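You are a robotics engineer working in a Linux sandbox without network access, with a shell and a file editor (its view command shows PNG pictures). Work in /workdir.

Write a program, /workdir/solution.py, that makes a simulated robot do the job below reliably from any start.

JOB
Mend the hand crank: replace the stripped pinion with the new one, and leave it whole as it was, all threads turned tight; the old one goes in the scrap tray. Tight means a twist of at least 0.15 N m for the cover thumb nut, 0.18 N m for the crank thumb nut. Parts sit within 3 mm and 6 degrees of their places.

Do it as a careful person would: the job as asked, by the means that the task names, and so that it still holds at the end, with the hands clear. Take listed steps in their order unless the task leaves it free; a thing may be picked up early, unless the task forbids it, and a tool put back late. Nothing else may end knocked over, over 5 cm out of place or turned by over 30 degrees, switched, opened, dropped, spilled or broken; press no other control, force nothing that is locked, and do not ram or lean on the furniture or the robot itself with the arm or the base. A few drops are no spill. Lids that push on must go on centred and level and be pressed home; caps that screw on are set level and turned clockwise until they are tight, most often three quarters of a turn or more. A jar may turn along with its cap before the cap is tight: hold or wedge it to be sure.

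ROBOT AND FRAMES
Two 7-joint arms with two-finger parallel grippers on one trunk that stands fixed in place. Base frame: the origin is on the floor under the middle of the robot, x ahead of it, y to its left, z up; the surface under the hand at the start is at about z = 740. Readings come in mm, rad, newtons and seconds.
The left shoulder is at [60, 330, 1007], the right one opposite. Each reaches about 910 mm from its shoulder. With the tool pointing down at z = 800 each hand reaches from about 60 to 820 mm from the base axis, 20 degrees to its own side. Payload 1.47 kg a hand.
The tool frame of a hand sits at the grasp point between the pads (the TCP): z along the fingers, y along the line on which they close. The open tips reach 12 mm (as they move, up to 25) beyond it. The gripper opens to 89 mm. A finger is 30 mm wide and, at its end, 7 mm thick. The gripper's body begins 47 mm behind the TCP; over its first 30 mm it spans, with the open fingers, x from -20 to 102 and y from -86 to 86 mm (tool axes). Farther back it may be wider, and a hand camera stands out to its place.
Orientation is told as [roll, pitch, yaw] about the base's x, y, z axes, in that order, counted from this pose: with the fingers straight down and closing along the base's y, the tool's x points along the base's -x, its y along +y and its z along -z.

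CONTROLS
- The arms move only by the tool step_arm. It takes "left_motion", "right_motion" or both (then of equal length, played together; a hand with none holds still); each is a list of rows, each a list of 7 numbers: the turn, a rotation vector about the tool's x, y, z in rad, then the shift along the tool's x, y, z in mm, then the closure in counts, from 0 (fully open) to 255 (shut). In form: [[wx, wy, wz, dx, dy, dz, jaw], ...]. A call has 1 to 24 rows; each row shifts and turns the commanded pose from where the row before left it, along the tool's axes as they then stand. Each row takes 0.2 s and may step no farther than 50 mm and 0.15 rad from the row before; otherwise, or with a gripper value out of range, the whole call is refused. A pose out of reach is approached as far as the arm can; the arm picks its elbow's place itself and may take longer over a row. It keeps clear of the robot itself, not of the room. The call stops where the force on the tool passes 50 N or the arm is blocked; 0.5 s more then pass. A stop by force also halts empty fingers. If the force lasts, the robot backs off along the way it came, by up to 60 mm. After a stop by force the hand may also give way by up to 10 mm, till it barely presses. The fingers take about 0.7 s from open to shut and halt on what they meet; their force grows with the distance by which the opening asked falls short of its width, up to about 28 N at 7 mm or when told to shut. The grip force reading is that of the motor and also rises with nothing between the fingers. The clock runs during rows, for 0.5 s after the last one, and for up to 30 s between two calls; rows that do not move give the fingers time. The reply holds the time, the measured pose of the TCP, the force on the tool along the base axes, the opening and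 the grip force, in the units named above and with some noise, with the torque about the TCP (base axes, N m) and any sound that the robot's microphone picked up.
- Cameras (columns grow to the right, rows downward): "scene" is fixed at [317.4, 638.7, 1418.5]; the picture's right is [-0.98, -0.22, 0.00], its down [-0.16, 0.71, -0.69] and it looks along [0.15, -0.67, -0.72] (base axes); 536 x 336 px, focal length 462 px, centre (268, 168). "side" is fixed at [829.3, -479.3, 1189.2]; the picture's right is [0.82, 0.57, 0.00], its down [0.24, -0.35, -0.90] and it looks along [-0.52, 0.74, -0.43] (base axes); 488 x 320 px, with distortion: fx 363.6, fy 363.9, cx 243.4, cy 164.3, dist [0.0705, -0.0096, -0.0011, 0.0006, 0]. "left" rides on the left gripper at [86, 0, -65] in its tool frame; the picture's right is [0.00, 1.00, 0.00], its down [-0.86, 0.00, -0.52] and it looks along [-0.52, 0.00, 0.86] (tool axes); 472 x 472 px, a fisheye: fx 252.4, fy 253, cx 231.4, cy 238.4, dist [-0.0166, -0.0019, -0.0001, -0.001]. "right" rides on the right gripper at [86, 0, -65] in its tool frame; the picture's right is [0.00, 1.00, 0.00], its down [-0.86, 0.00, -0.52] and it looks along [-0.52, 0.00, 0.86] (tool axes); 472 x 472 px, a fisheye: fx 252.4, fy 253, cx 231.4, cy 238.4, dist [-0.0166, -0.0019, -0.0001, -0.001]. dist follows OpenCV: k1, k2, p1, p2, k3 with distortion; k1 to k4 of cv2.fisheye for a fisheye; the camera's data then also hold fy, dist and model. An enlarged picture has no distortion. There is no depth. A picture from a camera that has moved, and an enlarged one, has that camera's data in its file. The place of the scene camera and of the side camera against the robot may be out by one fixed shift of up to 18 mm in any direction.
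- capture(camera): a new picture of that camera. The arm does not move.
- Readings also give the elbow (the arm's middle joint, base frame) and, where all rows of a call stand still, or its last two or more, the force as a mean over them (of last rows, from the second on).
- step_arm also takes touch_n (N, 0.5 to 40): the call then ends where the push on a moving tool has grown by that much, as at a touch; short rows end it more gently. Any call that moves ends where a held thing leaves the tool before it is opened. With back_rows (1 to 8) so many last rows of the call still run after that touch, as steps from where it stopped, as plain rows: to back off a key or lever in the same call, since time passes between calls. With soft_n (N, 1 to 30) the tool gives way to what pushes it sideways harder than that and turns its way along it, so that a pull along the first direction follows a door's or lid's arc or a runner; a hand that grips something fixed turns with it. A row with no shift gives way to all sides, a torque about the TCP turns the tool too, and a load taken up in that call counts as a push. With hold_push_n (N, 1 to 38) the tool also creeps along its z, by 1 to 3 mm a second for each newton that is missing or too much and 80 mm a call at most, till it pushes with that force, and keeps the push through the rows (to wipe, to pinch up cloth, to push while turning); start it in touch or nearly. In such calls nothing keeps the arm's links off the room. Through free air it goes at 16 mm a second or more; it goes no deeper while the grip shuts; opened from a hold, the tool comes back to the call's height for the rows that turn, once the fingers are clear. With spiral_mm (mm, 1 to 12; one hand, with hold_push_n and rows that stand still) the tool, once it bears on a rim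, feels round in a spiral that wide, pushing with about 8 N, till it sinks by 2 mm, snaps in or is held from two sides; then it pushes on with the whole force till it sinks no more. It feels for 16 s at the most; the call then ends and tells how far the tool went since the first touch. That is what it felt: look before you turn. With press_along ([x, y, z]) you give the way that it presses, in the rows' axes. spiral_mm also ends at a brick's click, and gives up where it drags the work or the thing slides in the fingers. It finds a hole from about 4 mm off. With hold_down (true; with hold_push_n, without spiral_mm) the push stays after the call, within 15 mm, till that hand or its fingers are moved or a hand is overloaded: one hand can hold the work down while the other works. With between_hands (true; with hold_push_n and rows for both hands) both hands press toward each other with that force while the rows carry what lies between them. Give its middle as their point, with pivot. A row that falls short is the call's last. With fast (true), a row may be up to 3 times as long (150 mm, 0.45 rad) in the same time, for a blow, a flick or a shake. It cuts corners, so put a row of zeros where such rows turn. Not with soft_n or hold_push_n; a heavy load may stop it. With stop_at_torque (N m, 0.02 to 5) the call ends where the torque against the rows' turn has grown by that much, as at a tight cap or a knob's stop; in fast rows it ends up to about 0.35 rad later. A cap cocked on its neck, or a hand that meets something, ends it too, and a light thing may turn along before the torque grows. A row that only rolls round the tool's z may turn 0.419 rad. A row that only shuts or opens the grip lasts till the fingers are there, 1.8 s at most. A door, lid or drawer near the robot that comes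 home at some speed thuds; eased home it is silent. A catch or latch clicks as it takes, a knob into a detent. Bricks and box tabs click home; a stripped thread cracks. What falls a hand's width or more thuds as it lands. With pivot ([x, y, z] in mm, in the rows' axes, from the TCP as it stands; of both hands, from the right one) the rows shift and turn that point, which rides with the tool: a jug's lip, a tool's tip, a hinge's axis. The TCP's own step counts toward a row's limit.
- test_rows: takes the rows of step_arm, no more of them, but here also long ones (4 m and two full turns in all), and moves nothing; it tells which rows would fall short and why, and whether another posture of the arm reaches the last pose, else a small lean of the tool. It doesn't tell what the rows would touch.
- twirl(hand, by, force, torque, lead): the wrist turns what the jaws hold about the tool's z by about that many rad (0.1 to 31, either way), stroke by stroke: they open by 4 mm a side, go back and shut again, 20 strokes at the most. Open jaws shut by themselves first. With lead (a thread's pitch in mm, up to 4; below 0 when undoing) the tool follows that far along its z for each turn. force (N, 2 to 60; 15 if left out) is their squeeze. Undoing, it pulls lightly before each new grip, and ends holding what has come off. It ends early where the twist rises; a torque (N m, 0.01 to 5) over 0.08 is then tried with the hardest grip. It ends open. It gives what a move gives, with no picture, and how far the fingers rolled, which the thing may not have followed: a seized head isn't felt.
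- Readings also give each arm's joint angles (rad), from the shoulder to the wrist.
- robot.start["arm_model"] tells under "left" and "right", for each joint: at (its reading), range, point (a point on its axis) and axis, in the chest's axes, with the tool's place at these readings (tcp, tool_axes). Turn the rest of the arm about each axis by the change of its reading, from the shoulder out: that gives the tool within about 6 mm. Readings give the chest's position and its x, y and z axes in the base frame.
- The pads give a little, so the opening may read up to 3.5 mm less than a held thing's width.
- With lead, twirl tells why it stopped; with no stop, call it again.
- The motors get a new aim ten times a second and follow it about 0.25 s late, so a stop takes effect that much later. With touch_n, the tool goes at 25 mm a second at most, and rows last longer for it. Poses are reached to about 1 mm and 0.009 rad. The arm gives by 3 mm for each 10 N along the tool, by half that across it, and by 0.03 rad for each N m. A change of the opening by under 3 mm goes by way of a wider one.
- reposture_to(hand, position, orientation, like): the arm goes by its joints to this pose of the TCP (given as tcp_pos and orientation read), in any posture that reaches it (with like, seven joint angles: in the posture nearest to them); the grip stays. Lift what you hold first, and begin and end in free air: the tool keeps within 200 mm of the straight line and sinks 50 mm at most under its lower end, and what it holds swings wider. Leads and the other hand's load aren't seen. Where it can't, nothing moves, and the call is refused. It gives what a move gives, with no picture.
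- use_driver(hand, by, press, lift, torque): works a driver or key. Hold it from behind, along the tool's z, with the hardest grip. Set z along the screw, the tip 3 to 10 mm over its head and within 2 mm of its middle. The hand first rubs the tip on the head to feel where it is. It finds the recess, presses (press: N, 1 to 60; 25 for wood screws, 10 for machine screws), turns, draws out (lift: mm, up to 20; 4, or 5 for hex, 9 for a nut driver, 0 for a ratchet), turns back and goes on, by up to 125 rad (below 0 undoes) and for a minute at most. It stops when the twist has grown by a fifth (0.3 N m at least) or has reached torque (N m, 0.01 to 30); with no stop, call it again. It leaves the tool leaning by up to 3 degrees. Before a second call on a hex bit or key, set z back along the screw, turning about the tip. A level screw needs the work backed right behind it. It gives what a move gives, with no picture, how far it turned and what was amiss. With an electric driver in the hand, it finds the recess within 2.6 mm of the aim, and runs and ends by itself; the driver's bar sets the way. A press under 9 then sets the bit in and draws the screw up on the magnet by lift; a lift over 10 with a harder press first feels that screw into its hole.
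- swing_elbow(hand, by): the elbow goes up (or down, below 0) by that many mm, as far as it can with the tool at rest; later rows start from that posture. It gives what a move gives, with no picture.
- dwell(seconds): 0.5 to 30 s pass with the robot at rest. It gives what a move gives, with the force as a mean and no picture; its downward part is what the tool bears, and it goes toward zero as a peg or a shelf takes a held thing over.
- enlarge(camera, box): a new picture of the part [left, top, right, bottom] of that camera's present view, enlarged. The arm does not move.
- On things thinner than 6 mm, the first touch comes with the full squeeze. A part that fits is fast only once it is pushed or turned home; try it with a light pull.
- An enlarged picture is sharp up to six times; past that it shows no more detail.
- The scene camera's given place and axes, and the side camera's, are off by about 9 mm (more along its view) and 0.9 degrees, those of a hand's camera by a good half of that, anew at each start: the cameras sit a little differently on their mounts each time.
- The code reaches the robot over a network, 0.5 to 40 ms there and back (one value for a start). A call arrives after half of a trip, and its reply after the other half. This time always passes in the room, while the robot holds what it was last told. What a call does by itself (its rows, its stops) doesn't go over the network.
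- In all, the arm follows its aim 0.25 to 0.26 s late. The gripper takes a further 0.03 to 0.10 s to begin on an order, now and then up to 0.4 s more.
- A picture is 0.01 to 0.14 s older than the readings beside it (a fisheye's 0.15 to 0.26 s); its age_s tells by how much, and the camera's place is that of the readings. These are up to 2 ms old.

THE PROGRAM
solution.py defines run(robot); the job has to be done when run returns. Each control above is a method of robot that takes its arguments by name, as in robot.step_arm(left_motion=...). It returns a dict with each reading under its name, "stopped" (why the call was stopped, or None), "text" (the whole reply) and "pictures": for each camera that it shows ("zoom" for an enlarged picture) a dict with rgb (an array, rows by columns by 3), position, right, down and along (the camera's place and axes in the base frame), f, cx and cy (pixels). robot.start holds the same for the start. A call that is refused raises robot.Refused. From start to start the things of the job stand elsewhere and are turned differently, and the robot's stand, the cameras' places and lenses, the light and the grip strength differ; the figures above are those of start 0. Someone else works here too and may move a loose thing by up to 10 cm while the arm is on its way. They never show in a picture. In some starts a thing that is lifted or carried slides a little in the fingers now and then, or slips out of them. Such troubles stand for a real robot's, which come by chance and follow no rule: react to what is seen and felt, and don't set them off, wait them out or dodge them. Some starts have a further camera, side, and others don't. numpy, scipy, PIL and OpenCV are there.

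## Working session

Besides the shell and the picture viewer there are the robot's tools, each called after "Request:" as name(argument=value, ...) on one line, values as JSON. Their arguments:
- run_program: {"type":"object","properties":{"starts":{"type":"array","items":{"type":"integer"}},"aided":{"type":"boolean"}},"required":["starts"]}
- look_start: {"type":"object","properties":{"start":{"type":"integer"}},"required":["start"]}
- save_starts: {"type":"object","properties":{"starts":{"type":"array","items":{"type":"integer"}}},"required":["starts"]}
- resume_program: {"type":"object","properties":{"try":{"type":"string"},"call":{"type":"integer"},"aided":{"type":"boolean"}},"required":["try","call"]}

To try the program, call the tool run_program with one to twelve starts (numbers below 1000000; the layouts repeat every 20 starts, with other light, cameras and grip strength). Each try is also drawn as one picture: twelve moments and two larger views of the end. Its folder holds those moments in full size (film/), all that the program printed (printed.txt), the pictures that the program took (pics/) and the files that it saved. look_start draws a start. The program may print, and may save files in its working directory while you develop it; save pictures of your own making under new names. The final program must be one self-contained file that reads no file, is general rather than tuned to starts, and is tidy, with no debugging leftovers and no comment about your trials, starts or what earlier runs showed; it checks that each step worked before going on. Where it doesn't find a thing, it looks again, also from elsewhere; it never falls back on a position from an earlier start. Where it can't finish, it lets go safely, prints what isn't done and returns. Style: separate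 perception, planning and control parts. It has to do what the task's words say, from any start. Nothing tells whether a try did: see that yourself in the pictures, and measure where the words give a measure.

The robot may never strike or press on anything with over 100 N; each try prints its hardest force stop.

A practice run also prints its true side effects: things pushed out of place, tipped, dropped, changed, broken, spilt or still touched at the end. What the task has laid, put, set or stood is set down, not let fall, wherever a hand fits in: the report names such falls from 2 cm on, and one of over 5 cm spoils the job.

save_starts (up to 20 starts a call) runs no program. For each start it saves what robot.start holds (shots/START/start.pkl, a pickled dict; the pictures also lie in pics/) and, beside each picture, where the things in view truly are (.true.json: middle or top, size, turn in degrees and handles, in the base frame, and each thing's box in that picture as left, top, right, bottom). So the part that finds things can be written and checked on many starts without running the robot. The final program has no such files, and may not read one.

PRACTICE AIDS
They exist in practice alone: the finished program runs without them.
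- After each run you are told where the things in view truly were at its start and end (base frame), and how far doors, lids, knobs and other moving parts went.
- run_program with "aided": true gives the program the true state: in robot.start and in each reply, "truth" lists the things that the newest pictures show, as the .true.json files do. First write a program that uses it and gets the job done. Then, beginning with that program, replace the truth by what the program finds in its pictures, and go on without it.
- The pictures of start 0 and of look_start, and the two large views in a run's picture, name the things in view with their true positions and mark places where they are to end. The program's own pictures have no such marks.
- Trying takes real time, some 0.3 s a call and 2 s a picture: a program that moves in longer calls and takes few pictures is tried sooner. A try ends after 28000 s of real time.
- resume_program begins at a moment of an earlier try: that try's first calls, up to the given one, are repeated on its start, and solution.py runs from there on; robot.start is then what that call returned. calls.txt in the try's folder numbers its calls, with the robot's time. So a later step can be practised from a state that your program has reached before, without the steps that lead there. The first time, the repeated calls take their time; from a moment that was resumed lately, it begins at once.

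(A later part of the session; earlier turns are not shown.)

Request:
run_program(starts=[21,22,23,24,25,26,27,28])

```text
start 21: the program ran to its end; ended at 980 s after 695 calls; force stops 0; side effects: none; picture: runs/019_start21/film.png
truly, at the start (base frame, mm): hand crank body middle [344.0, 102.0, 796.0], turned -74.0 degrees; new pinion middle [527.0, 5.0, 760.0], turned -40.0 degrees; gear cover middle [348.0, 91.0, 793.0], turned -74.0 degrees; crank arm middle [337.0, 127.0, 843.0], turned -74.0 degrees; cover thumb nut middle [317.0, 47.0, 806.0], turned -74.0 degrees; cover thumb nut middle [396.0, 70.0, 806.0], turned -74.0 degrees; crank thumb nut middle [344.0, 103.0, 835.0], turned -74.0 degrees; scrap top [370.0, -106.0, 756.0], turned -86.0 degrees; scrap tray middle [370.0, -106.0, 763.0], turned -86.0 degrees; hand crank board middle [425.0, 90.0, 755.0], turned -90.0 degrees; hand crank leaflet middle [727.0, 93.0, 873.0], turned -98.0 degrees; blue shorts middle [596.0, -445.0, 771.0]; grey mending basket middle [610.0, -444.0, 770.0], turned -90.0 degrees
truly, at the end (base frame, mm): hand crank body middle [345.0, 102.0, 796.0], turned -74.0 degrees; large gear middle [344.0, 103.0, 795.0], turned -74.0 degrees; new pinion middle [357.0, 57.0, 786.0], turned 66.0 degrees; gear cover middle [347.0, 91.0, 793.0], turned -74.0 degrees; crank arm middle [338.0, 127.0, 843.0], turned -75.0 degrees; cover thumb nut middle [317.0, 48.0, 806.0], turned 93.0 degrees; cover thumb nut middle [396.0, 70.0, 806.0], turned -112.0 degrees; crank thumb nut middle [344.0, 103.0, 835.0], turned -44.0 degrees; stripped pinion middle [370.0, -105.0, 764.0], turned -176.0 degrees; scrap top [370.0, -106.0, 756.0], turned -86.0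 degrees; hand crank board middle [425.0, 90.0, 755.0], turned -90.0 degrees; scrap tray middle [370.0, -106.0, 763.0], turned -86.0 degrees; folded blue shorts middle [370.0, -622.0, 763.0], turned -90.0 degrees; folded blue shorts middle [356.0, -631.0, 747.0], turned -91.0 degrees; hand crank leaflet middle [727.0, 93.0, 873.0], turned -98.0 degrees; blue shorts middle [596.0, -445.0, 771.0]

start 22: the program ran to its end; ended at 436 s after 312 calls; force stops 0; side effects: none; picture: runs/019_start22/film.png
truly, at the start (base frame, mm): hand crank body middle [497.0, 214.0, 796.0], turned -115.0 degrees; new pinion middle [385.0, 64.0, 760.0], turned 17.0 degrees; gear cover middle [493.0, 204.0, 793.0], turned -114.0 degrees; crank arm middle [508.0, 238.0, 843.0], turned -115.0 degrees; cover thumb nut middle [441.0, 190.0, 806.0], turned -115.0 degrees; cover thumb nut middle [516.0, 156.0, 806.0], turned -115.0 degrees; crank thumb nut middle [498.0, 215.0, 835.0], turned -115.0 degrees; scrap top [482.0, -96.0, 756.0], turned 99.0 degrees; scrap tray middle [482.0, -96.0, 763.0], turned 99.0 degrees; hand crank board middle [425.0, 90.0, 755.0], turned -90.0 degrees; hand crank leaflet middle [734.0, 101.0, 873.0], turned -92.0 degrees; red t-shirt middle [615.0, 625.0, 776.0]; cream mending basket middle [610.0, 624.0, 770.0], turned -90.0 degrees
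truly, at the end (base frame, mm): hand crank body middle [496.0, 215.0, 796.0], turned -115.0 degrees; large gear middle [497.0, 216.0, 795.0], turned -115.0 degrees; new pinion middle [385.0, 64.0, 760.0], turned 17.0 degrees; gear cover middle [347.0, -150.0, 769.0], turned -70.0 degrees; crank arm middle [495.0, 386.0, 782.0], turned -115.0 degrees; cover thumb nut middle [363.0, 201.0, 759.0], turned 49.0 degrees; cover thumb nut middle [524.0, 61.0, 759.0], turned 92.0 degrees; crank thumb nut middle [403.0, 281.0, 759.0], turned 109.0 degrees; stripped pinion middle [477.0, 172.0, 786.0], turned -115.0 degrees; scrap top [482.0, -96.0, 756.0], turned 99.0 degrees; scrap tray middle [482.0, -96.0, 763.0], turned 99.0 degrees; hand crank board middle [425.0, 90.0, 755.0], turned -90.0 degrees; folded blue shorts middle [370.0, -622.0, 763.0], turned -90.0 degrees; folded blue shorts middle [356.0, -631.0, 747.0], turned -91.0 degrees; blue shorts middle [596.0, -445.0, 771.0]; grey mending basket middle [610.0, -444.0, 770.0], turned -90.0 degrees
Stopped: a part slipped out of the fingers. Not done: taking off the gear cover; scrapping the stripped pinion; putting on the new pinion; putting on the gear cover; putting on the cover thumb nut; putting on the cover thumb nut; putting on the crank arm; putting on the crank thumb nut; checking the crank.

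start 23: the program ran to its end; ended at 186 s after 128 calls; force stops 0; side effects: none; picture: runs/019_start23/film.png
truly, at the start (base frame, mm): hand crank body middle [490.0, 309.0, 796.0], turned -115.0 degrees; new pinion middle [419.0, 3.0, 760.0], turned -56.0 degrees; gear cover middle [485.0, 299.0, 793.0], turned -115.0 degrees; crank arm middle [501.0, 333.0, 843.0], turned -115.0 degrees; cover thumb nut middle [434.0, 286.0, 806.0], turned -115.0 degrees; cover thumb nut middle [508.0, 251.0, 806.0], turned -115.0 degrees; crank thumb nut middle [490.0, 310.0, 835.0], turned -115.0 degrees; scrap top [314.0, -38.0, 756.0], turned -165.0 degrees; scrap tray middle [314.0, -38.0, 763.0], turned -165.0 degrees; hand crank board middle [425.0, 190.0, 755.0], turned -90.0 degrees; hand crank leaflet middle [721.0, 218.0, 873.0], turned -87.0 degrees; blue shorts middle [596.0, -345.0, 771.0]; grey mending basket middle [610.0, -344.0, 770.0], turned -90.0 degrees; red t-shirt middle [615.0, 726.0, 776.0]
truly, at the end (base frame, mm): hand crank body middle [490.0, 310.0, 796.0], turned -115.0 degrees; large gear middle [490.0, 311.0, 795.0], turned -115.0 degrees; new pinion middle [419.0, 3.0, 760.0], turned -56.0 degrees; gear cover middle [485.0, 299.0, 793.0], turned -115.0 degrees; crank arm middle [397.0, 470.0, 765.0], turned 166.0 degrees; cover thumb nut middle [434.0, 286.0, 806.0], turned -115.0 degrees; cover thumb nut middle [508.0, 252.0, 806.0], turned -115.0 degrees; crank thumb nut middle [384.0, 342.0, 759.0], turned 112.0 degrees; scrap top [314.0, -38.0, 756.0], turned -165.0 degrees; hand crank board middle [425.0, 190.0, 755.0], turned -90.0 degrees; folded blue shorts middle [370.0, -522.0, 763.0], turned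 -90.0 degrees; folded blue shorts middle [356.0, -530.0, 747.0], turned -91.0 degrees; hand crank leaflet middle [721.0, 218.0, 873.0], turned -87.0 degrees; red t-shirt middle [615.0, 726.0, 776.0]; cream mending basket middle [610.0, 724.0, 770.0], turned -90.0 degrees
Stopped: a part slipped out of the fingers. Not done: taking off the crank arm; taking off the cover thumb nut; taking off the cover thumb nut; taking off the gear cover; scrapping the stripped pinion; putting on the new pinion; putting on the gear cover; putting on the cover thumb nut; putting on the cover thumb nut; putting on the crank arm; putting on the crank thumb nut; checking the crank.

start 24: the program ran to its end; ended at 500 s after 421 calls; force stops 0; side effects: none; picture: runs/019_start24/film.png
truly, at the start (base frame, mm): hand crank body middle [642.0, 98.0, 796.0], turned -76.0 degrees; new pinion middle [657.0, -46.0, 760.0], turned 118.0 degrees; gear cover middle [645.0, 87.0, 793.0], turned -76.0 degrees; crank arm middle [636.0, 123.0, 843.0], turned -76.0 degrees; cover thumb nut middle [613.0, 44.0, 806.0], turned -76.0 degrees; cover thumb nut middle [693.0, 64.0, 806.0], turned -76.0 degrees; crank thumb nut middle [642.0, 99.0, 835.0], turned -76.0 degrees; scrap top [469.0, -93.0, 756.0], turned 180.0 degrees; hand crank board middle [575.0, 140.0, 755.0], turned -90.0 degrees; scrap tray middle [469.0, -93.0, 763.0], turned 180.0 degrees
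truly, at the end (base frame, mm): hand crank body middle [642.0, 97.0, 796.0], turned -76.0 degrees; large gear middle [642.0, 98.0, 795.0], turned -76.0 degrees; new pinion middle [657.0, -46.0, 760.0], turned 118.0 degrees; gear cover middle [645.0, 86.0, 793.0], turned -76.0 degrees; crank arm middle [524.0, 218.0, 782.0], turned -76.0 degrees; cover thumb nut middle [613.0, 44.0, 806.0], turned -76.0 degrees; cover thumb nut middle [693.0, 64.0, 812.0], turned -59.0 degrees; crank thumb nut middle [533.0, 91.0, 759.0], turned 147.0 degrees; scrap top [469.0, -93.0, 756.0], turned 180.0 degrees; hand crank board middle [575.0, 140.0, 755.0], turned -90.0 degrees; hand crank leaflet middle [859.0, 126.0, 873.0], turned -94.0 degrees; scrap tray middle [469.0, -93.0, 763.0], turned 180.0 degrees; folded blue shorts middle [520.0, -572.0, 763.0], turned -90.0 degrees; folded blue shorts middle [506.0, -580.0, 747.0], turned -91.0 degrees
Stopped: the cover thumb nut doesn't come off. Not done: taking off the cover thumb nut; taking off the cover thumb nut; taking off the gear cover; scrapping the stripped pinion; putting on the new pinion; putting on the gear cover; putting on the cover thumb nut; putting on the cover thumb nut; putting on the crank arm; putting on the crank thumb nut; checking the crank.

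start 25: the program ran to its end; ended at 932 s after 743 calls; force stops 0; side effects: hc arm is still touched; picture: runs/019_start25/film.png
truly, at the start (base frame, mm): hand crank body middle [540.0, 149.0, 796.0], turned -122.0 degrees; new pinion middle [421.0, -69.0, 760.0], turned 14.0 degrees; gear cover middle [534.0, 139.0, 793.0], turned -122.0 degrees; crank arm middle [554.0, 171.0, 843.0], turned -122.0 degrees; cover thumb nut middle [482.0, 132.0, 806.0], turned -122.0 degrees; cover thumb nut middle [551.0, 89.0, 806.0], turned -122.0 degrees; crank thumb nut middle [541.0, 149.0, 835.0], turned -122.0 degrees; scrap top [365.0, 70.0, 756.0], turned 148.0 degrees; scrap tray middle [365.0, 70.0, 763.0], turned 148.0 degrees; hand crank board middle [475.0, 140.0, 755.0], turned -90.0 degrees; blue shorts middle [646.0, -395.0, 771.0]; hand crank leaflet middle [767.0, 193.0, 873.0], turned -93.0 degrees; grey mending basket middle [660.0, -394.0, 770.0], turned -90.0 degrees
truly, at the end (base frame, mm): hand crank body middle [540.0, 148.0, 796.0], turned -123.0 degrees; large gear middle [541.0, 148.0, 795.0], turned -123.0 degrees; new pinion middle [515.0, 108.0, 786.0], turned -3.0 degrees; gear cover middle [534.0, 138.0, 793.0], turned -123.0 degrees; crank arm middle [553.0, 168.0, 882.0], turned -123.0 degrees; cover thumb nut middle [482.0, 132.0, 806.0], turned -151.0 degrees; cover thumb nut middle [551.0, 88.0, 806.0], turned -37.0 degrees; crank thumb nut middle [433.0, 192.0, 759.0], turned 101.0 degrees; stripped pinion middle [366.0, 71.0, 764.0], turned -123.0 degrees; scrap top [365.0, 70.0, 756.0], turned 148.0 degrees; hand crank board middle [475.0, 140.0, 755.0], turned -90.0 degrees; scrap tray middle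 [365.0, 70.0, 763.0], turned 148.0 degrees; hand crank leaflet middle [767.0, 193.0, 873.0], turned -93.0 degrees; folded blue shorts middle [420.0, -572.0, 763.0], turned -90.0 degrees; folded blue shorts middle [406.0, -580.0, 747.0], turned -91.0 degrees
Stopped: the crank arm doesn't go on. Not done: putting on the crank arm; putting on the crank thumb nut; checking the crank.

start 26: the program ran to its end; ended at 995 s after 713 calls; force stops 0; side effects: none; picture: runs/019_start26/film.png
truly, at the start (base frame, mm): hand crank body middle [531.0, 192.0, 796.0], turned -122.0 degrees; new pinion middle [367.0, -40.0, 760.0], turned 161.0 degrees; gear cover middle [525.0, 182.0, 793.0], turned -122.0 degrees; crank arm middle [545.0, 214.0, 843.0], turned -122.0 degrees; cover thumb nut middle [472.0, 175.0, 806.0], turned -122.0 degrees; cover thumb nut middle [541.0, 132.0, 806.0], turned -122.0 degrees; crank thumb nut middle [531.0, 193.0, 835.0], turned -122.0 degrees; scrap top [497.0, -83.0, 756.0], turned 138.0 degrees; scrap tray middle [497.0, -83.0, 763.0], turned 138.0 degrees; hand crank board middle [475.0, 140.0, 755.0], turned -90.0 degrees; blue shorts middle [646.0, -395.0, 771.0]
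truly, at the end (base frame, mm): hand crank body middle [530.0, 194.0, 796.0], turned -122.0 degrees; large gear middle [531.0, 195.0, 795.0], turned -122.0 degrees; new pinion middle [505.0, 155.0, 786.0], turned 178.0 degrees; gear cover middle [525.0, 185.0, 793.0], turned -122.0 degrees; crank arm middle [545.0, 216.0, 843.0], turned -123.0 degrees; cover thumb nut middle [472.0, 178.0, 806.0], turned -178.0 degrees; cover thumb nut middle [541.0, 134.0, 806.0], turned -139.0 degrees; crank thumb nut middle [531.0, 195.0, 835.0], turned -36.0 degrees; stripped pinion middle [497.0, -84.0, 764.0], turned -133.0 degrees; scrap top [497.0, -82.0, 756.0], turned 138.0 degrees; hand crank board middle [475.0, 141.0, 755.0], turned -90.0 degrees; hand crank leaflet middle [781.0, 135.0, 873.0], turned -94.0 degrees; folded blue shorts middle [420.0, -572.0, 763.0], turned -90.0 degrees; folded blue shorts middle [406.0, -581.0, 747.0], turned -91.0 degrees; scrap tray middle [497.0, -82.0, 763.0], turned 138.0 degrees

start 27: the program ran to its end; ended at 1026 s after 715 calls; force stops 0; side effects: none; picture: runs/019_start27/film.png
truly, at the start (base frame, mm): hand crank body middle [631.0, 141.0, 796.0], turned -96.0 degrees; new pinion middle [696.0, 261.0, 760.0], turned -60.0 degrees; gear cover middle [629.0, 130.0, 793.0], turned -95.0 degrees; crank arm middle [633.0, 167.0, 843.0], turned -96.0 degrees; cover thumb nut middle [585.0, 101.0, 806.0], turned -96.0 degrees; cover thumb nut middle [667.0, 93.0, 806.0], turned -96.0 degrees; crank thumb nut middle [631.0, 142.0, 835.0], turned -96.0 degrees; scrap top [505.0, -50.0, 756.0], turned -90.0 degrees; scrap tray middle [505.0, -50.0, 763.0], turned -90.0 degrees; hand crank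 board middle [575.0, 240.0, 755.0], turned -90.0 degrees
truly, at the end (base frame, mm): hand crank body middle [628.0, 142.0, 796.0], turned -96.0 degrees; large gear middle [629.0, 143.0, 795.0], turned -96.0 degrees; new pinion middle [623.0, 95.0, 786.0], turned 4.0 degrees; gear cover middle [627.0, 131.0, 793.0], turned -96.0 degrees; crank arm middle [631.0, 168.0, 843.0], turned -97.0 degrees; cover thumb nut middle [583.0, 102.0, 806.0], turned -40.0 degrees; cover thumb nut middle [664.0, 93.0, 806.0], turned -39.0 degrees; crank thumb nut middle [629.0, 143.0, 835.0], turned -41.0 degrees; stripped pinion middle [504.0, -51.0, 764.0], turned 180.0 degrees; scrap top [504.0, -50.0, 756.0], turned -90.0 degrees; hand crank board middle [574.0, 240.0, 755.0], turned -90.0 degrees; hand crank leaflet middle [878.0, 229.0, 873.0], turned -79.0 degrees; scrap tray middle [504.0, -50.0, 763.0], turned -90.0 degrees; folded blue shorts middle [520.0, -472.0, 763.0], turned -90.0 degrees; folded blue shorts middle [506.0, -480.0, 747.0], turned -91.0 degrees

start 28: the program ran to its end; ended at 893 s after 629 calls; force stops 0; side effects: none; picture: runs/019_start28/film.png
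truly, at the start (base frame, mm): hand crank body middle [451.0, 217.0, 796.0], turned -87.0 degrees; new pinion middle [463.0, -4.0, 760.0], turned 178.0 degrees; gear cover middle [451.0, 205.0, 793.0], turned -87.0 degrees; crank arm middle [449.0, 243.0, 843.0], turned -87.0 degrees; cover thumb nut middle [412.0, 170.0, 806.0], turned -87.0 degrees; cover thumb nut middle [494.0, 174.0, 806.0], turned -87.0 degrees; crank thumb nut middle [451.0, 218.0, 835.0], turned -87.0 degrees; scrap top [392.0, -100.0, 756.0], turned -90.0 degrees; scrap tray middle [392.0, -100.0, 763.0], turned -90.0 degrees; hand crank board middle [462.0, 190.0, 755.0], turned -90.0 degrees; hand crank leaflet middle [731.0, 200.0, 873.0], turned -90.0 degrees
truly, at the end (base frame, mm): hand crank body middle [449.0, 216.0, 796.0], turned -88.0 degrees; new pinion middle [451.0, 170.0, 786.0], turned -108.0 degrees; gear cover middle [449.0, 205.0, 793.0], turned -87.0 degrees; crank arm middle [448.0, 244.0, 842.0], turned -87.0 degrees; cover thumb nut middle [410.0, 170.0, 806.0], turned 166.0 degrees; cover thumb nut middle [492.0, 173.0, 806.0], turned -31.0 degrees; crank thumb nut middle [459.0, 335.0, 759.0], turned 146.0 degrees; stripped pinion middle [392.0, -100.0, 764.0], turned 180.0 degrees; scrap top [392.0, -100.0, 756.0], turned -90.0 degrees; hand crank board middle [462.0, 190.0, 755.0], turned -90.0 degrees; hand crank leaflet middle [731.0, 200.0, 873.0], turned -90.0 degrees; folded blue shorts middle [420.0, -522.0, 763.0], turned -90.0 degrees; folded blue shorts middle [406.0, -531.0, 747.0], turned -91.0 degrees; scrap tray middle [392.0, -100.0, 763.0], turned -90.0 degrees
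Stopped: a part slipped out of the fingers. Not done: putting on the crank thumb nut; checking the crank.
```

```bash
cd /workdir; ls; wc -l src/*; cat build.sh; cat hooks.py; cat lg.sh; cat cfg.json
```

```text
arm.py
base.py
build.sh
cal.pkl
cal17.pkl
cfg.json
collect1.py
collect2.py
dev.py
e1.py
e2.py
exp.py
exp1.py
f1.py
f2.py
fitm.py
hooks.py
lg.sh
mont.py
pics
prm.pkl
prm1.pkl
prog.py
runs
shots
show.sh
solution.py
src
start0
sum.py
sv.py
t1.py
t2.py
t3.py
t4.py
t5.py
t6.py
v
   71 src/p1_head.py
  174 src/p2_model.py
  321 src/p3_vision.py
  171 src/p4_plan.py
  184 src/p5_hand.py
  439 src/p6_work.py
 1360 total
#!/bin/bash
cd /workdir; cat src/p*.py > solution.py; [ "$1" = final ] || cat hooks.py >> solution.py; python3 -c "import solution" && wc -l solution.py

# ---- development hooks
import pickle as _pk, time as _tm, os as _os, json as _js, traceback as _tb, sys as _sys
DEV=True
CFG=_js.load(open('/workdir/cfg.json'))
np.set_printoptions(precision=2,suppress=True,linewidth=200)
_S=dict(calls=0,t=0,depth=0,views=0,truth={},stack=[])
def log(*a):
    with open('log.txt','a') as f:f.write('%6.1f #%d '%(_S['t'],_S['calls'])+' '*_S['depth']+' '.join(str(x) for x in a)+'\n')
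def P(p):
    if p is None:return 'None'
    e=np.degrees(Rotation.from_matrix(p[:3,:3]).as_euler('xyz'))
    return '(%.1f %.1f %.1f | %.1f %.1f %.1f)'%(*p[:3,3],*e)
def _fmt(x):
    if isinstance(x,np.ndarray) and x.shape==(4,4):return P(x)
    if isinstance(x,Part):return x.name
    if isinstance(x,Shape):return [k for k,v in globals().items() if v is x][0]
    if isinstance(x,(float,np.floating)):return '%.2f'%x
    if isinstance(x,(tuple,list)):return '['+' '.join(_fmt(y) for y in x[:5])+']'
    if isinstance(x,View):return 'v%d'%x.id
    if isinstance(x,(Edges,Worker,Job,Hand,Bench,Chart)):return ''
    if isinstance(x,np.ndarray) and x.size>6:return ''
    return str(x)[:100]
class _Proxy:
    def __init__(s,r):s._r=r;s.start=r.start;s.Refused=r.Refused
    def __getattr__(s,name):
        f=getattr(s._r,name)
        def g(**k):
            _S['calls']+=1;r=f(**k);_S['t']=r.get('time_s',_S['t'])
            for t in r.get('truth') or []:_S['truth'][t['name']]=t
            _S['last_truth']=r.get('truth') or _S.get('last_truth')
            if name not in('capture','enlarge','dwell','test_rows'):
                h=k.get('hand') or ('left' if 'left_motion' in k else 'right');m=k.get(h+'_motion')
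                o={a:b for a,b in k.items() if 'motion' not in a and a not in('hand','like','position','orientation')}
                snd=[l for l in r['text'].split('\n') if (':' not in l[:24] or l.startswith(('sound','heard','micro'))) and 'joints allow' not in l]
                log('.',h[0],name if not m else 'rows%d'%len(m),o or '',r[h+'_tcp_pos'],r[h+'_orientation'],'F',r[h+'_ft_force'],'Tz',r[h+'_wrist_torque'][2],'w',r[h+'_grip_width'],'j',np.round(np.array(r[h+'_joint angles'])[[0,1,2,6]],2),('STOP '+r['stopped']) if r['stopped'] else '',' '.join(snd)[:300] if not r['stopped'] or name=='twirl' else '')
            return r
        return g
def _trace(owner,name,before=True):
    f=owner[name] if isinstance(owner,dict) else getattr(owner,name)
    def g(*a,**k):
        args=' '.join(x for x in map(_fmt,a) if x)
        if before:log('>',name,args)
        _S['depth']+=1;_S['stack'].append(name+(':'+a[1].name if len(a)>1 and isinstance(a[1],Part) else ''))
        try:r=f(*a,**k)
        except Failure as e:log('!!',name,type(e).__name__,e);raise
        finally:_S['depth']-=1;_S['stack'].pop()
        if r is not None and not(name=='refine' and _S['stack'] and _S['stack'][-1].startswith('fit_')):log('<',name,'' if before else args[:50],'=',_fmt(r))
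        return r
    if isinstance(owner,dict):owner[name]=g
    else:setattr(owner,name,g)
for _n,_f in list(vars(Worker).items()):
    if callable(_f) and not _n.startswith('_') and _n not in('see','chart','viewpoint','retreat','travel'):_trace(Worker,_n,_n not in('sight','spot','check_hold','grip_nut','turn_back','let_go'))
_trace(Hand,'twist_felt',False)
for _n in('refine','fit_gripped','fit_lying','calibrate'):_trace(globals(),_n,False)
for _n in('parking','free_turn','grasp'):_trace(Bench,_n,False)
_view0=Eye._view
def _view(s,pic):
    v=_view0(s,pic);_S['views']+=1;v.id=_S['views'];w=[x for x in(_S['job'].left,_S['job'].right) if x.eye is s][0];b=w.bench
    d=dict(pic);d['rgb']=cv2.imencode('.jpg',np.asarray(pic['rgb']),[1,97,cv2.IMWRITE_JPEG_SAMPLING_FACTOR,cv2.IMWRITE_JPEG_SAMPLING_FACTOR_444])[1]
    with open('views.pkl','ab') as f:_pk.dump(dict(id=v.id,picture=d,mount=s.mount,hand=v.hand,opening=v.opening,stack=list(_S['stack']),step=_S.get('step'),body=b.body,floor=b.floor,hold=w.hold,part=w.part and w.part.name,loose=[p.loose for p in b.parts],held=[p.held for p in b.parts],truth=_S.get('last_truth'),colour=b.colour,low=b.low,high=b.high),f)
    return v
Eye._view=_view
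def _state(job):
    b=job.bench
    return dict(bench={k:v for k,v in vars(b).items() if not isinstance(v,(Part,list))},parts=[{k:v for k,v in vars(p).items() if k!='shape'} for p in b.parts],
        workers=[({k:v for k,v in vars(w.hand).items() if k not in('robot','reply')},{k:v for k,v in w.hand.reply.items() if k!='pictures'},{k:v for k,v in vars(w.eye).items() if k not in('robot','hand')}) for w in(job.left,job.right)],calls=_S['calls'],views=_S['views'])
_steps0=Job.steps
def _steps(job):
    _S['job']=job;out=[]
    for i,(n,f) in enumerate(_steps0(job)):
        def g(i=i,n=n,f=f):
            _S['step']=i;log('=====',i,n,'cpu %.0f'%_tm.process_time());_pk.dump(_state(job),open('ck%d.pkl'%i,'wb'));f()
        out.append((n,g))
    if CFG.get('exp'):
        def e():
            _S['step']=99;exec(open('/workdir/'+CFG['exp']).read(),dict(globals(),job=job))
        return out[_S.get('first',0):CFG.get('last',0)]+[('exp',e)]
    return out[_S.get('first',0):CFG.get('last',99)]
Job.steps=_steps
_init0=Job.__init__
def _init(job,robot):
    ck=None
    if 'left' not in robot.start.get('pictures',{}) or robot.start.get('time_s',1)>0:
        for d,i in CFG.get('resume',[]):
            c=_pk.load(open('/workdir/runs/%s/ck%d.pkl'%(d,i),'rb'))
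            if _os.getcwd().endswith('_'+d.split('_')[1]):ck=c;_S['first']=i
        robot.start=dict(ck['workers'][0][1],pictures={'left':ck['workers'][0][2]['lens'],'right':ck['workers'][1][2]['lens']})
    _init0(job,robot)
    if ck:
        vars(job.bench).update(ck['bench']);_S['calls']=ck['calls'];_S['views']=ck['views']
        for p,d in zip(job.bench.parts,ck['parts']):vars(p).update(d)
        for w,(h,r,e) in zip((job.left,job.right),ck['workers']):vars(w.hand).update(h);w.hand.reply=r;vars(w.eye).update(e)
Job.__init__=_init
_run0=run
def run(robot):
    try:_run0(_Proxy(robot))
    except Exception:log('CRASH',_tb.format_exc());print(_tb.format_exc()[-600:])
    log('END cpu %.0f'%_tm.process_time())
#!/bin/bash
# lg.sh run step [width]
sed -n "/===== $2 /,/===== $(($2+1)) /p" runs/$1/log.txt | sed 's/  */ /g; s/the force on the tool changed by as much.*/touch/; s/stopped in //; s/(left hand)//' | cut -c1-${3:-190}
{}
```

```bash
cd /workdir; cat src/p1* src/p2*
```

```text
"""Mend the hand crank: take it apart, swap the pinion and put it together again.

Lengths are in mm and angles in rad. A pose is a 4 x 4 matrix in the base frame.
"""
from dataclasses import dataclass, field
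from functools import partial, reduce

import cv2
import numpy as np
from scipy.optimize import least_squares
from scipy.spatial import cKDTree
from scipy.spatial.transform import Rotation


class Failure(Exception):
    """A step could not be done."""


# ================================================================ geometry

def wrap(angle, period=2 * np.pi):
    return (angle + period / 2) % period - period / 2


def heading(angle):
    return np.array([np.cos(angle), np.sin(angle), 0.0])


def frame(position, axes=np.eye(3)):
    pose = np.eye(4)
    pose[:3, :3], pose[:3, 3] = axes, position
    return pose


def upright(position, yaw=0.0):
    return frame(position, Rotation.from_euler("z", yaw).as_matrix())


def twist(motion):
    """The pose made of a shift (first three numbers) and a rotation vector."""
    return frame(motion[:3], Rotation.from_rotvec(motion[3:]).as_matrix())


def apply(pose, points):
    return np.asarray(points, float) @ pose[:3, :3].T + pose[:3, 3]


def yaw_of(pose):
    return np.arctan2(pose[1, 0], pose[0, 0])


def levelled(pose):
    return upright(pose[:3, 3], yaw_of(pose))


def raised(pose, by):
    return frame([0, 0, by]) @ pose


def tilt_of(pose):
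    return np.arccos(np.clip(pose[2, 2], -1, 1))


def at_height(point, z):
    return np.array([point[0], point[1], z], float)


def distance(a, b):
    """The distance between two points, seen from above."""
    return float(np.hypot(a[0] - b[0], a[1] - b[1]))


# ================================================================ the things

OPENINGS = (0, 18.5, 26, 36.9, 54, 88.7)


def closure(opening):
    return float(np.interp(opening, OPENINGS, (255, 200, 180, 150, 100, 0)))


def tip_reach(opening):
    """How far the fingertips reach beyond the TCP."""
    return float(np.interp(opening, OPENINGS, (24.3, 25.4, 25.1, 24.5, 22.2, 12.5)))


@dataclass
class Edges:
    """Points along a thing's edges. Those with a wall are seen only from the side that it faces."""
    points: np.ndarray
    tangents: np.ndarray
    walls: np.ndarray
    lines: np.ndarray
    weights: np.ndarray

    def __add__(self, other):
        return Edges(*(np.concatenate(pair) for pair in zip(vars(self).values(), vars(other).values())))

    def where(self, test):
        keep = test(*self.points.T)
        return Edges(*(values[keep] for values in vars(self).values()))

    def moved(self, pose):
        axes = pose[:3, :3].T
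        return Edges(apply(pose, self.points), self.tangents @ axes, self.walls @ axes, self.lines, self.weights)

    def paired(self):
        """These edges and their mirror image across the x axis."""
        return self + self.moved(np.diag([1.0, -1, 1, 1]))

    def facing(self, pose, eye):
        sight = apply(np.linalg.inv(pose), eye) - self.points
        sight /= np.linalg.norm(sight, axis=1, keepdims=True)
        return ~self.walls.any(axis=1) | ((self.walls * sight).sum(axis=1) > 0.1)


def trace(corners, z, spacing=2.0, wall=False, line=False, weight=1.0):
    """Edges along a chain of corners at height z; with wall, they are seen only from its right."""
    corners = np.asarray(corners, float)
    lengths = np.r_[0, np.cumsum(np.linalg.norm(np.diff(corners, axis=0), axis=1))]
    count = max(round(lengths[-1] / spacing), 1)
    places = (np.arange(count) + 0.5) * lengths[-1] / count

    def at(s):
        return np.column_stack([np.interp(s, lengths, c) for c in corners.T] + [np.full(count, float(z))])

    tangents = at(places + 0.01) - at(places - 0.01)
    tangents /= np.linalg.norm(tangents, axis=1, keepdims=True)
    return Edges(at(places), tangents, wall * np.cross(tangents, [0, 0, 1]), np.full(count, line),
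                 np.full(count, weight))


def arc(radius, x=0.0, y=0.0, first=0.0, last=360.0):
    angles = np.radians(np.linspace(first, last, 121))
    return np.column_stack([x + radius * np.cos(angles), y + radius * np.sin(angles)])


def box(x0, x1, y0, y1):
    return np.array([[x0, y0], [x1, y0], [x1, y1], [x0, y1], [x0, y0]], float)


def circle(radius, z, x=0.0, y=0.0, **kind):
    return trace(arc(radius, x, y), z, min(0.3 * radius, 1.5), **kind)


def casing(inset=0.0):
    """The outline that the cover and the casting under it share, without the ears."""
    corners = np.vstack([arc(18.9 - inset, 48, 0, -61.4, 61.4), arc(41.9 - inset, 0, 0, 61.4, 298.6)])
    return np.vstack([corners, corners[:1]])


def casing_edges(z):
    ear = trace(np.vstack([[50.4, 23.5], arc(8.5, 46, 41, -13.7, 166.3), [35.1, 32.3]]), z)
    return trace(casing(), z).where(lambda x, y, _: (x < 30) | (x > 52)) + ear.paired()


def pinion_edges():
    corners = [[10.65, -1.16], [13.3, -0.6], [13.3, 0.6], [10.65, 1.16], [10.4, 2.55]]
    tooth = reduce(Edges.__add__, (trace(corners[k:k + 2], 12, 3.0) for k in range(4)))
    teeth = reduce(Edges.__add__, (tooth.moved(upright([0, 0, 0], k * np.pi / 9)) for k in range(18)))
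    return teeth + circle(7, 16) + circle(4, 16) + circle(8.05, 15.1, wall=True)


def nut_edges(radius, bore):
    return (circle(radius - 0.87, 14) + circle(bore, 14, weight=2.0)
            + circle(radius, 12.8, wall=True) + circle(radius, 4.8, wall=True))


def bulk(*slabs):
    """Points round the tops of some slabs, each an outline and a height: what the hand keeps clear of."""
    return np.vstack([trace(corners, z, 5.0).points for corners, z in slabs])


@dataclass(eq=False)
class Shape:
    """A kind of part. Its origin is at the foot of its bore, and x points from the axle to the pinion."""
    edges: Edges
    bulk: np.ndarray
    width: float  # between the fingers
    grip: np.ndarray  # the hand's pose when it holds the part
    period: float  # the turn after which it fits again, 0 if it is round
    entry: float  # how far over its seat it begins to slide on
    lead: float = 0.0  # of its thread
    torque: float = 0.0  # to which it is turned
    stance: np.ndarray = field(default_factory=lambda: np.eye(4))  # how it rests on the mat

    @property
    def radius(self):
        return np.hypot(*self.bulk[:, :2].T).max()

    @property
    def height(self):
        return self.bulk[:, 2].max()

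    @property
    def envelope(self):
        """Points round the part, a little away from it."""
        points = np.vstack([self.bulk, self.bulk * [1, 1, 0]])
        return np.vstack([points + 2 * heading(angle) for angle in np.arange(4) * np.pi / 2])


STUDS = (upright([46, 41, 0]), upright([46, -41, 0]))

CRANK_NUT = Shape(nut_edges(13.2, 4.27), bulk((arc(13.5), 14)),
                  width=26.7, grip=upright([0, 0, 29]), period=0, entry=12, lead=1.25, torque=0.28)
COVER_NUT = Shape(nut_edges(12.21, 3.28), bulk((arc(12.5), 14)),
                  width=24.7, grip=upright([0, 0, 29]), period=0, entry=11, lead=1.0, torque=0.25)
PINION = Shape(pinion_edges(), bulk((arc(13.3), 16)),
               width=23.8, grip=upright([5, 0, 29]), period=np.pi / 9, entry=16)
COVER = Shape(trace(casing(5.45), 23.3, line=True, weight=2.0) + casing_edges(23)
              + circle(3.5, 23, 46, 41).paired() + circle(10.75, 34),
              bulk((casing(), 23), (arc(17), 34), (arc(9, 46, 41), 23), (arc(9, 46, -41), 23)),
              width=34.0, grip=upright([0, 0, 50.5]), period=2 * np.pi, entry=36)
CRANK_ARM = Shape(trace([[11, -11.9], [31.9, -11.9], [31.9, 11.9], [11, 11.9]], 16, 1.5)
                  + trace([[31.9, -10], [31.9, 10]], 5, 1.5, wall=True) + circle(12, 16) + circle(4.25, 16)
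                  + trace([[-14, 9.56], [-60, 8.3]], 12).paired() + circle(8, 61.2, -71.9)
                  + trace(arc(6.24, -71.9, 0, -80, 80), 12.8, 1.0, wall=True),
                  bulk((box(-82, 32, -13, 13), 16), (arc(10, -72), 63)),
                  width=26.0, grip=upright([12, 0, 29]), period=2 * np.pi, entry=28,
                  stance=twist([0, 0, 0.8, 0, -0.075, 0]))

PLATE_EDGES = trace(box(-43.7, 83.7, -49.8, 49.8), 15.2, 3.0).where(lambda x, y, z: (x > -43) | (abs(y) > 25))
AXLE_EDGES = circle(3, 88)
STUD_EDGES = circle(2, 58, 46, 41).paired()
HUB_EDGES = circle(8.8, 60)
PIN_EDGES = circle(2.45, 42, 48) + circle(7.05, 26, 48).where(lambda x, y, z: x > 44)
GEARBOX_EDGES = casing_edges(24).where(lambda x, y, z: x > -5) + circle(30.9, 36)
BODY_BULK = bulk((box(-44, 84, -50, 50), 16), (box(-83, -44, -15, 15), 24), (arc(38), 36), (arc(10), 60),
                 (arc(4), 88), (arc(3, 48), 42), (arc(5, 46, 41), 58), (arc(5, 46, -41), 58))
TRAY_SIZE = np.array([110.0, 80.0, 22.0])
TRAY_FLOOR = 4.0


@dataclass(eq=False)
class Part:
    """A part, its seat in the body's frame, and its pose where it lies loose."""
    name: str
    shape: Shape
    seat: np.ndarray
    loose: np.ndarray = None
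    held: bool = False

    @property
    def seated(self):
        return self.loose is None and not self.held
```

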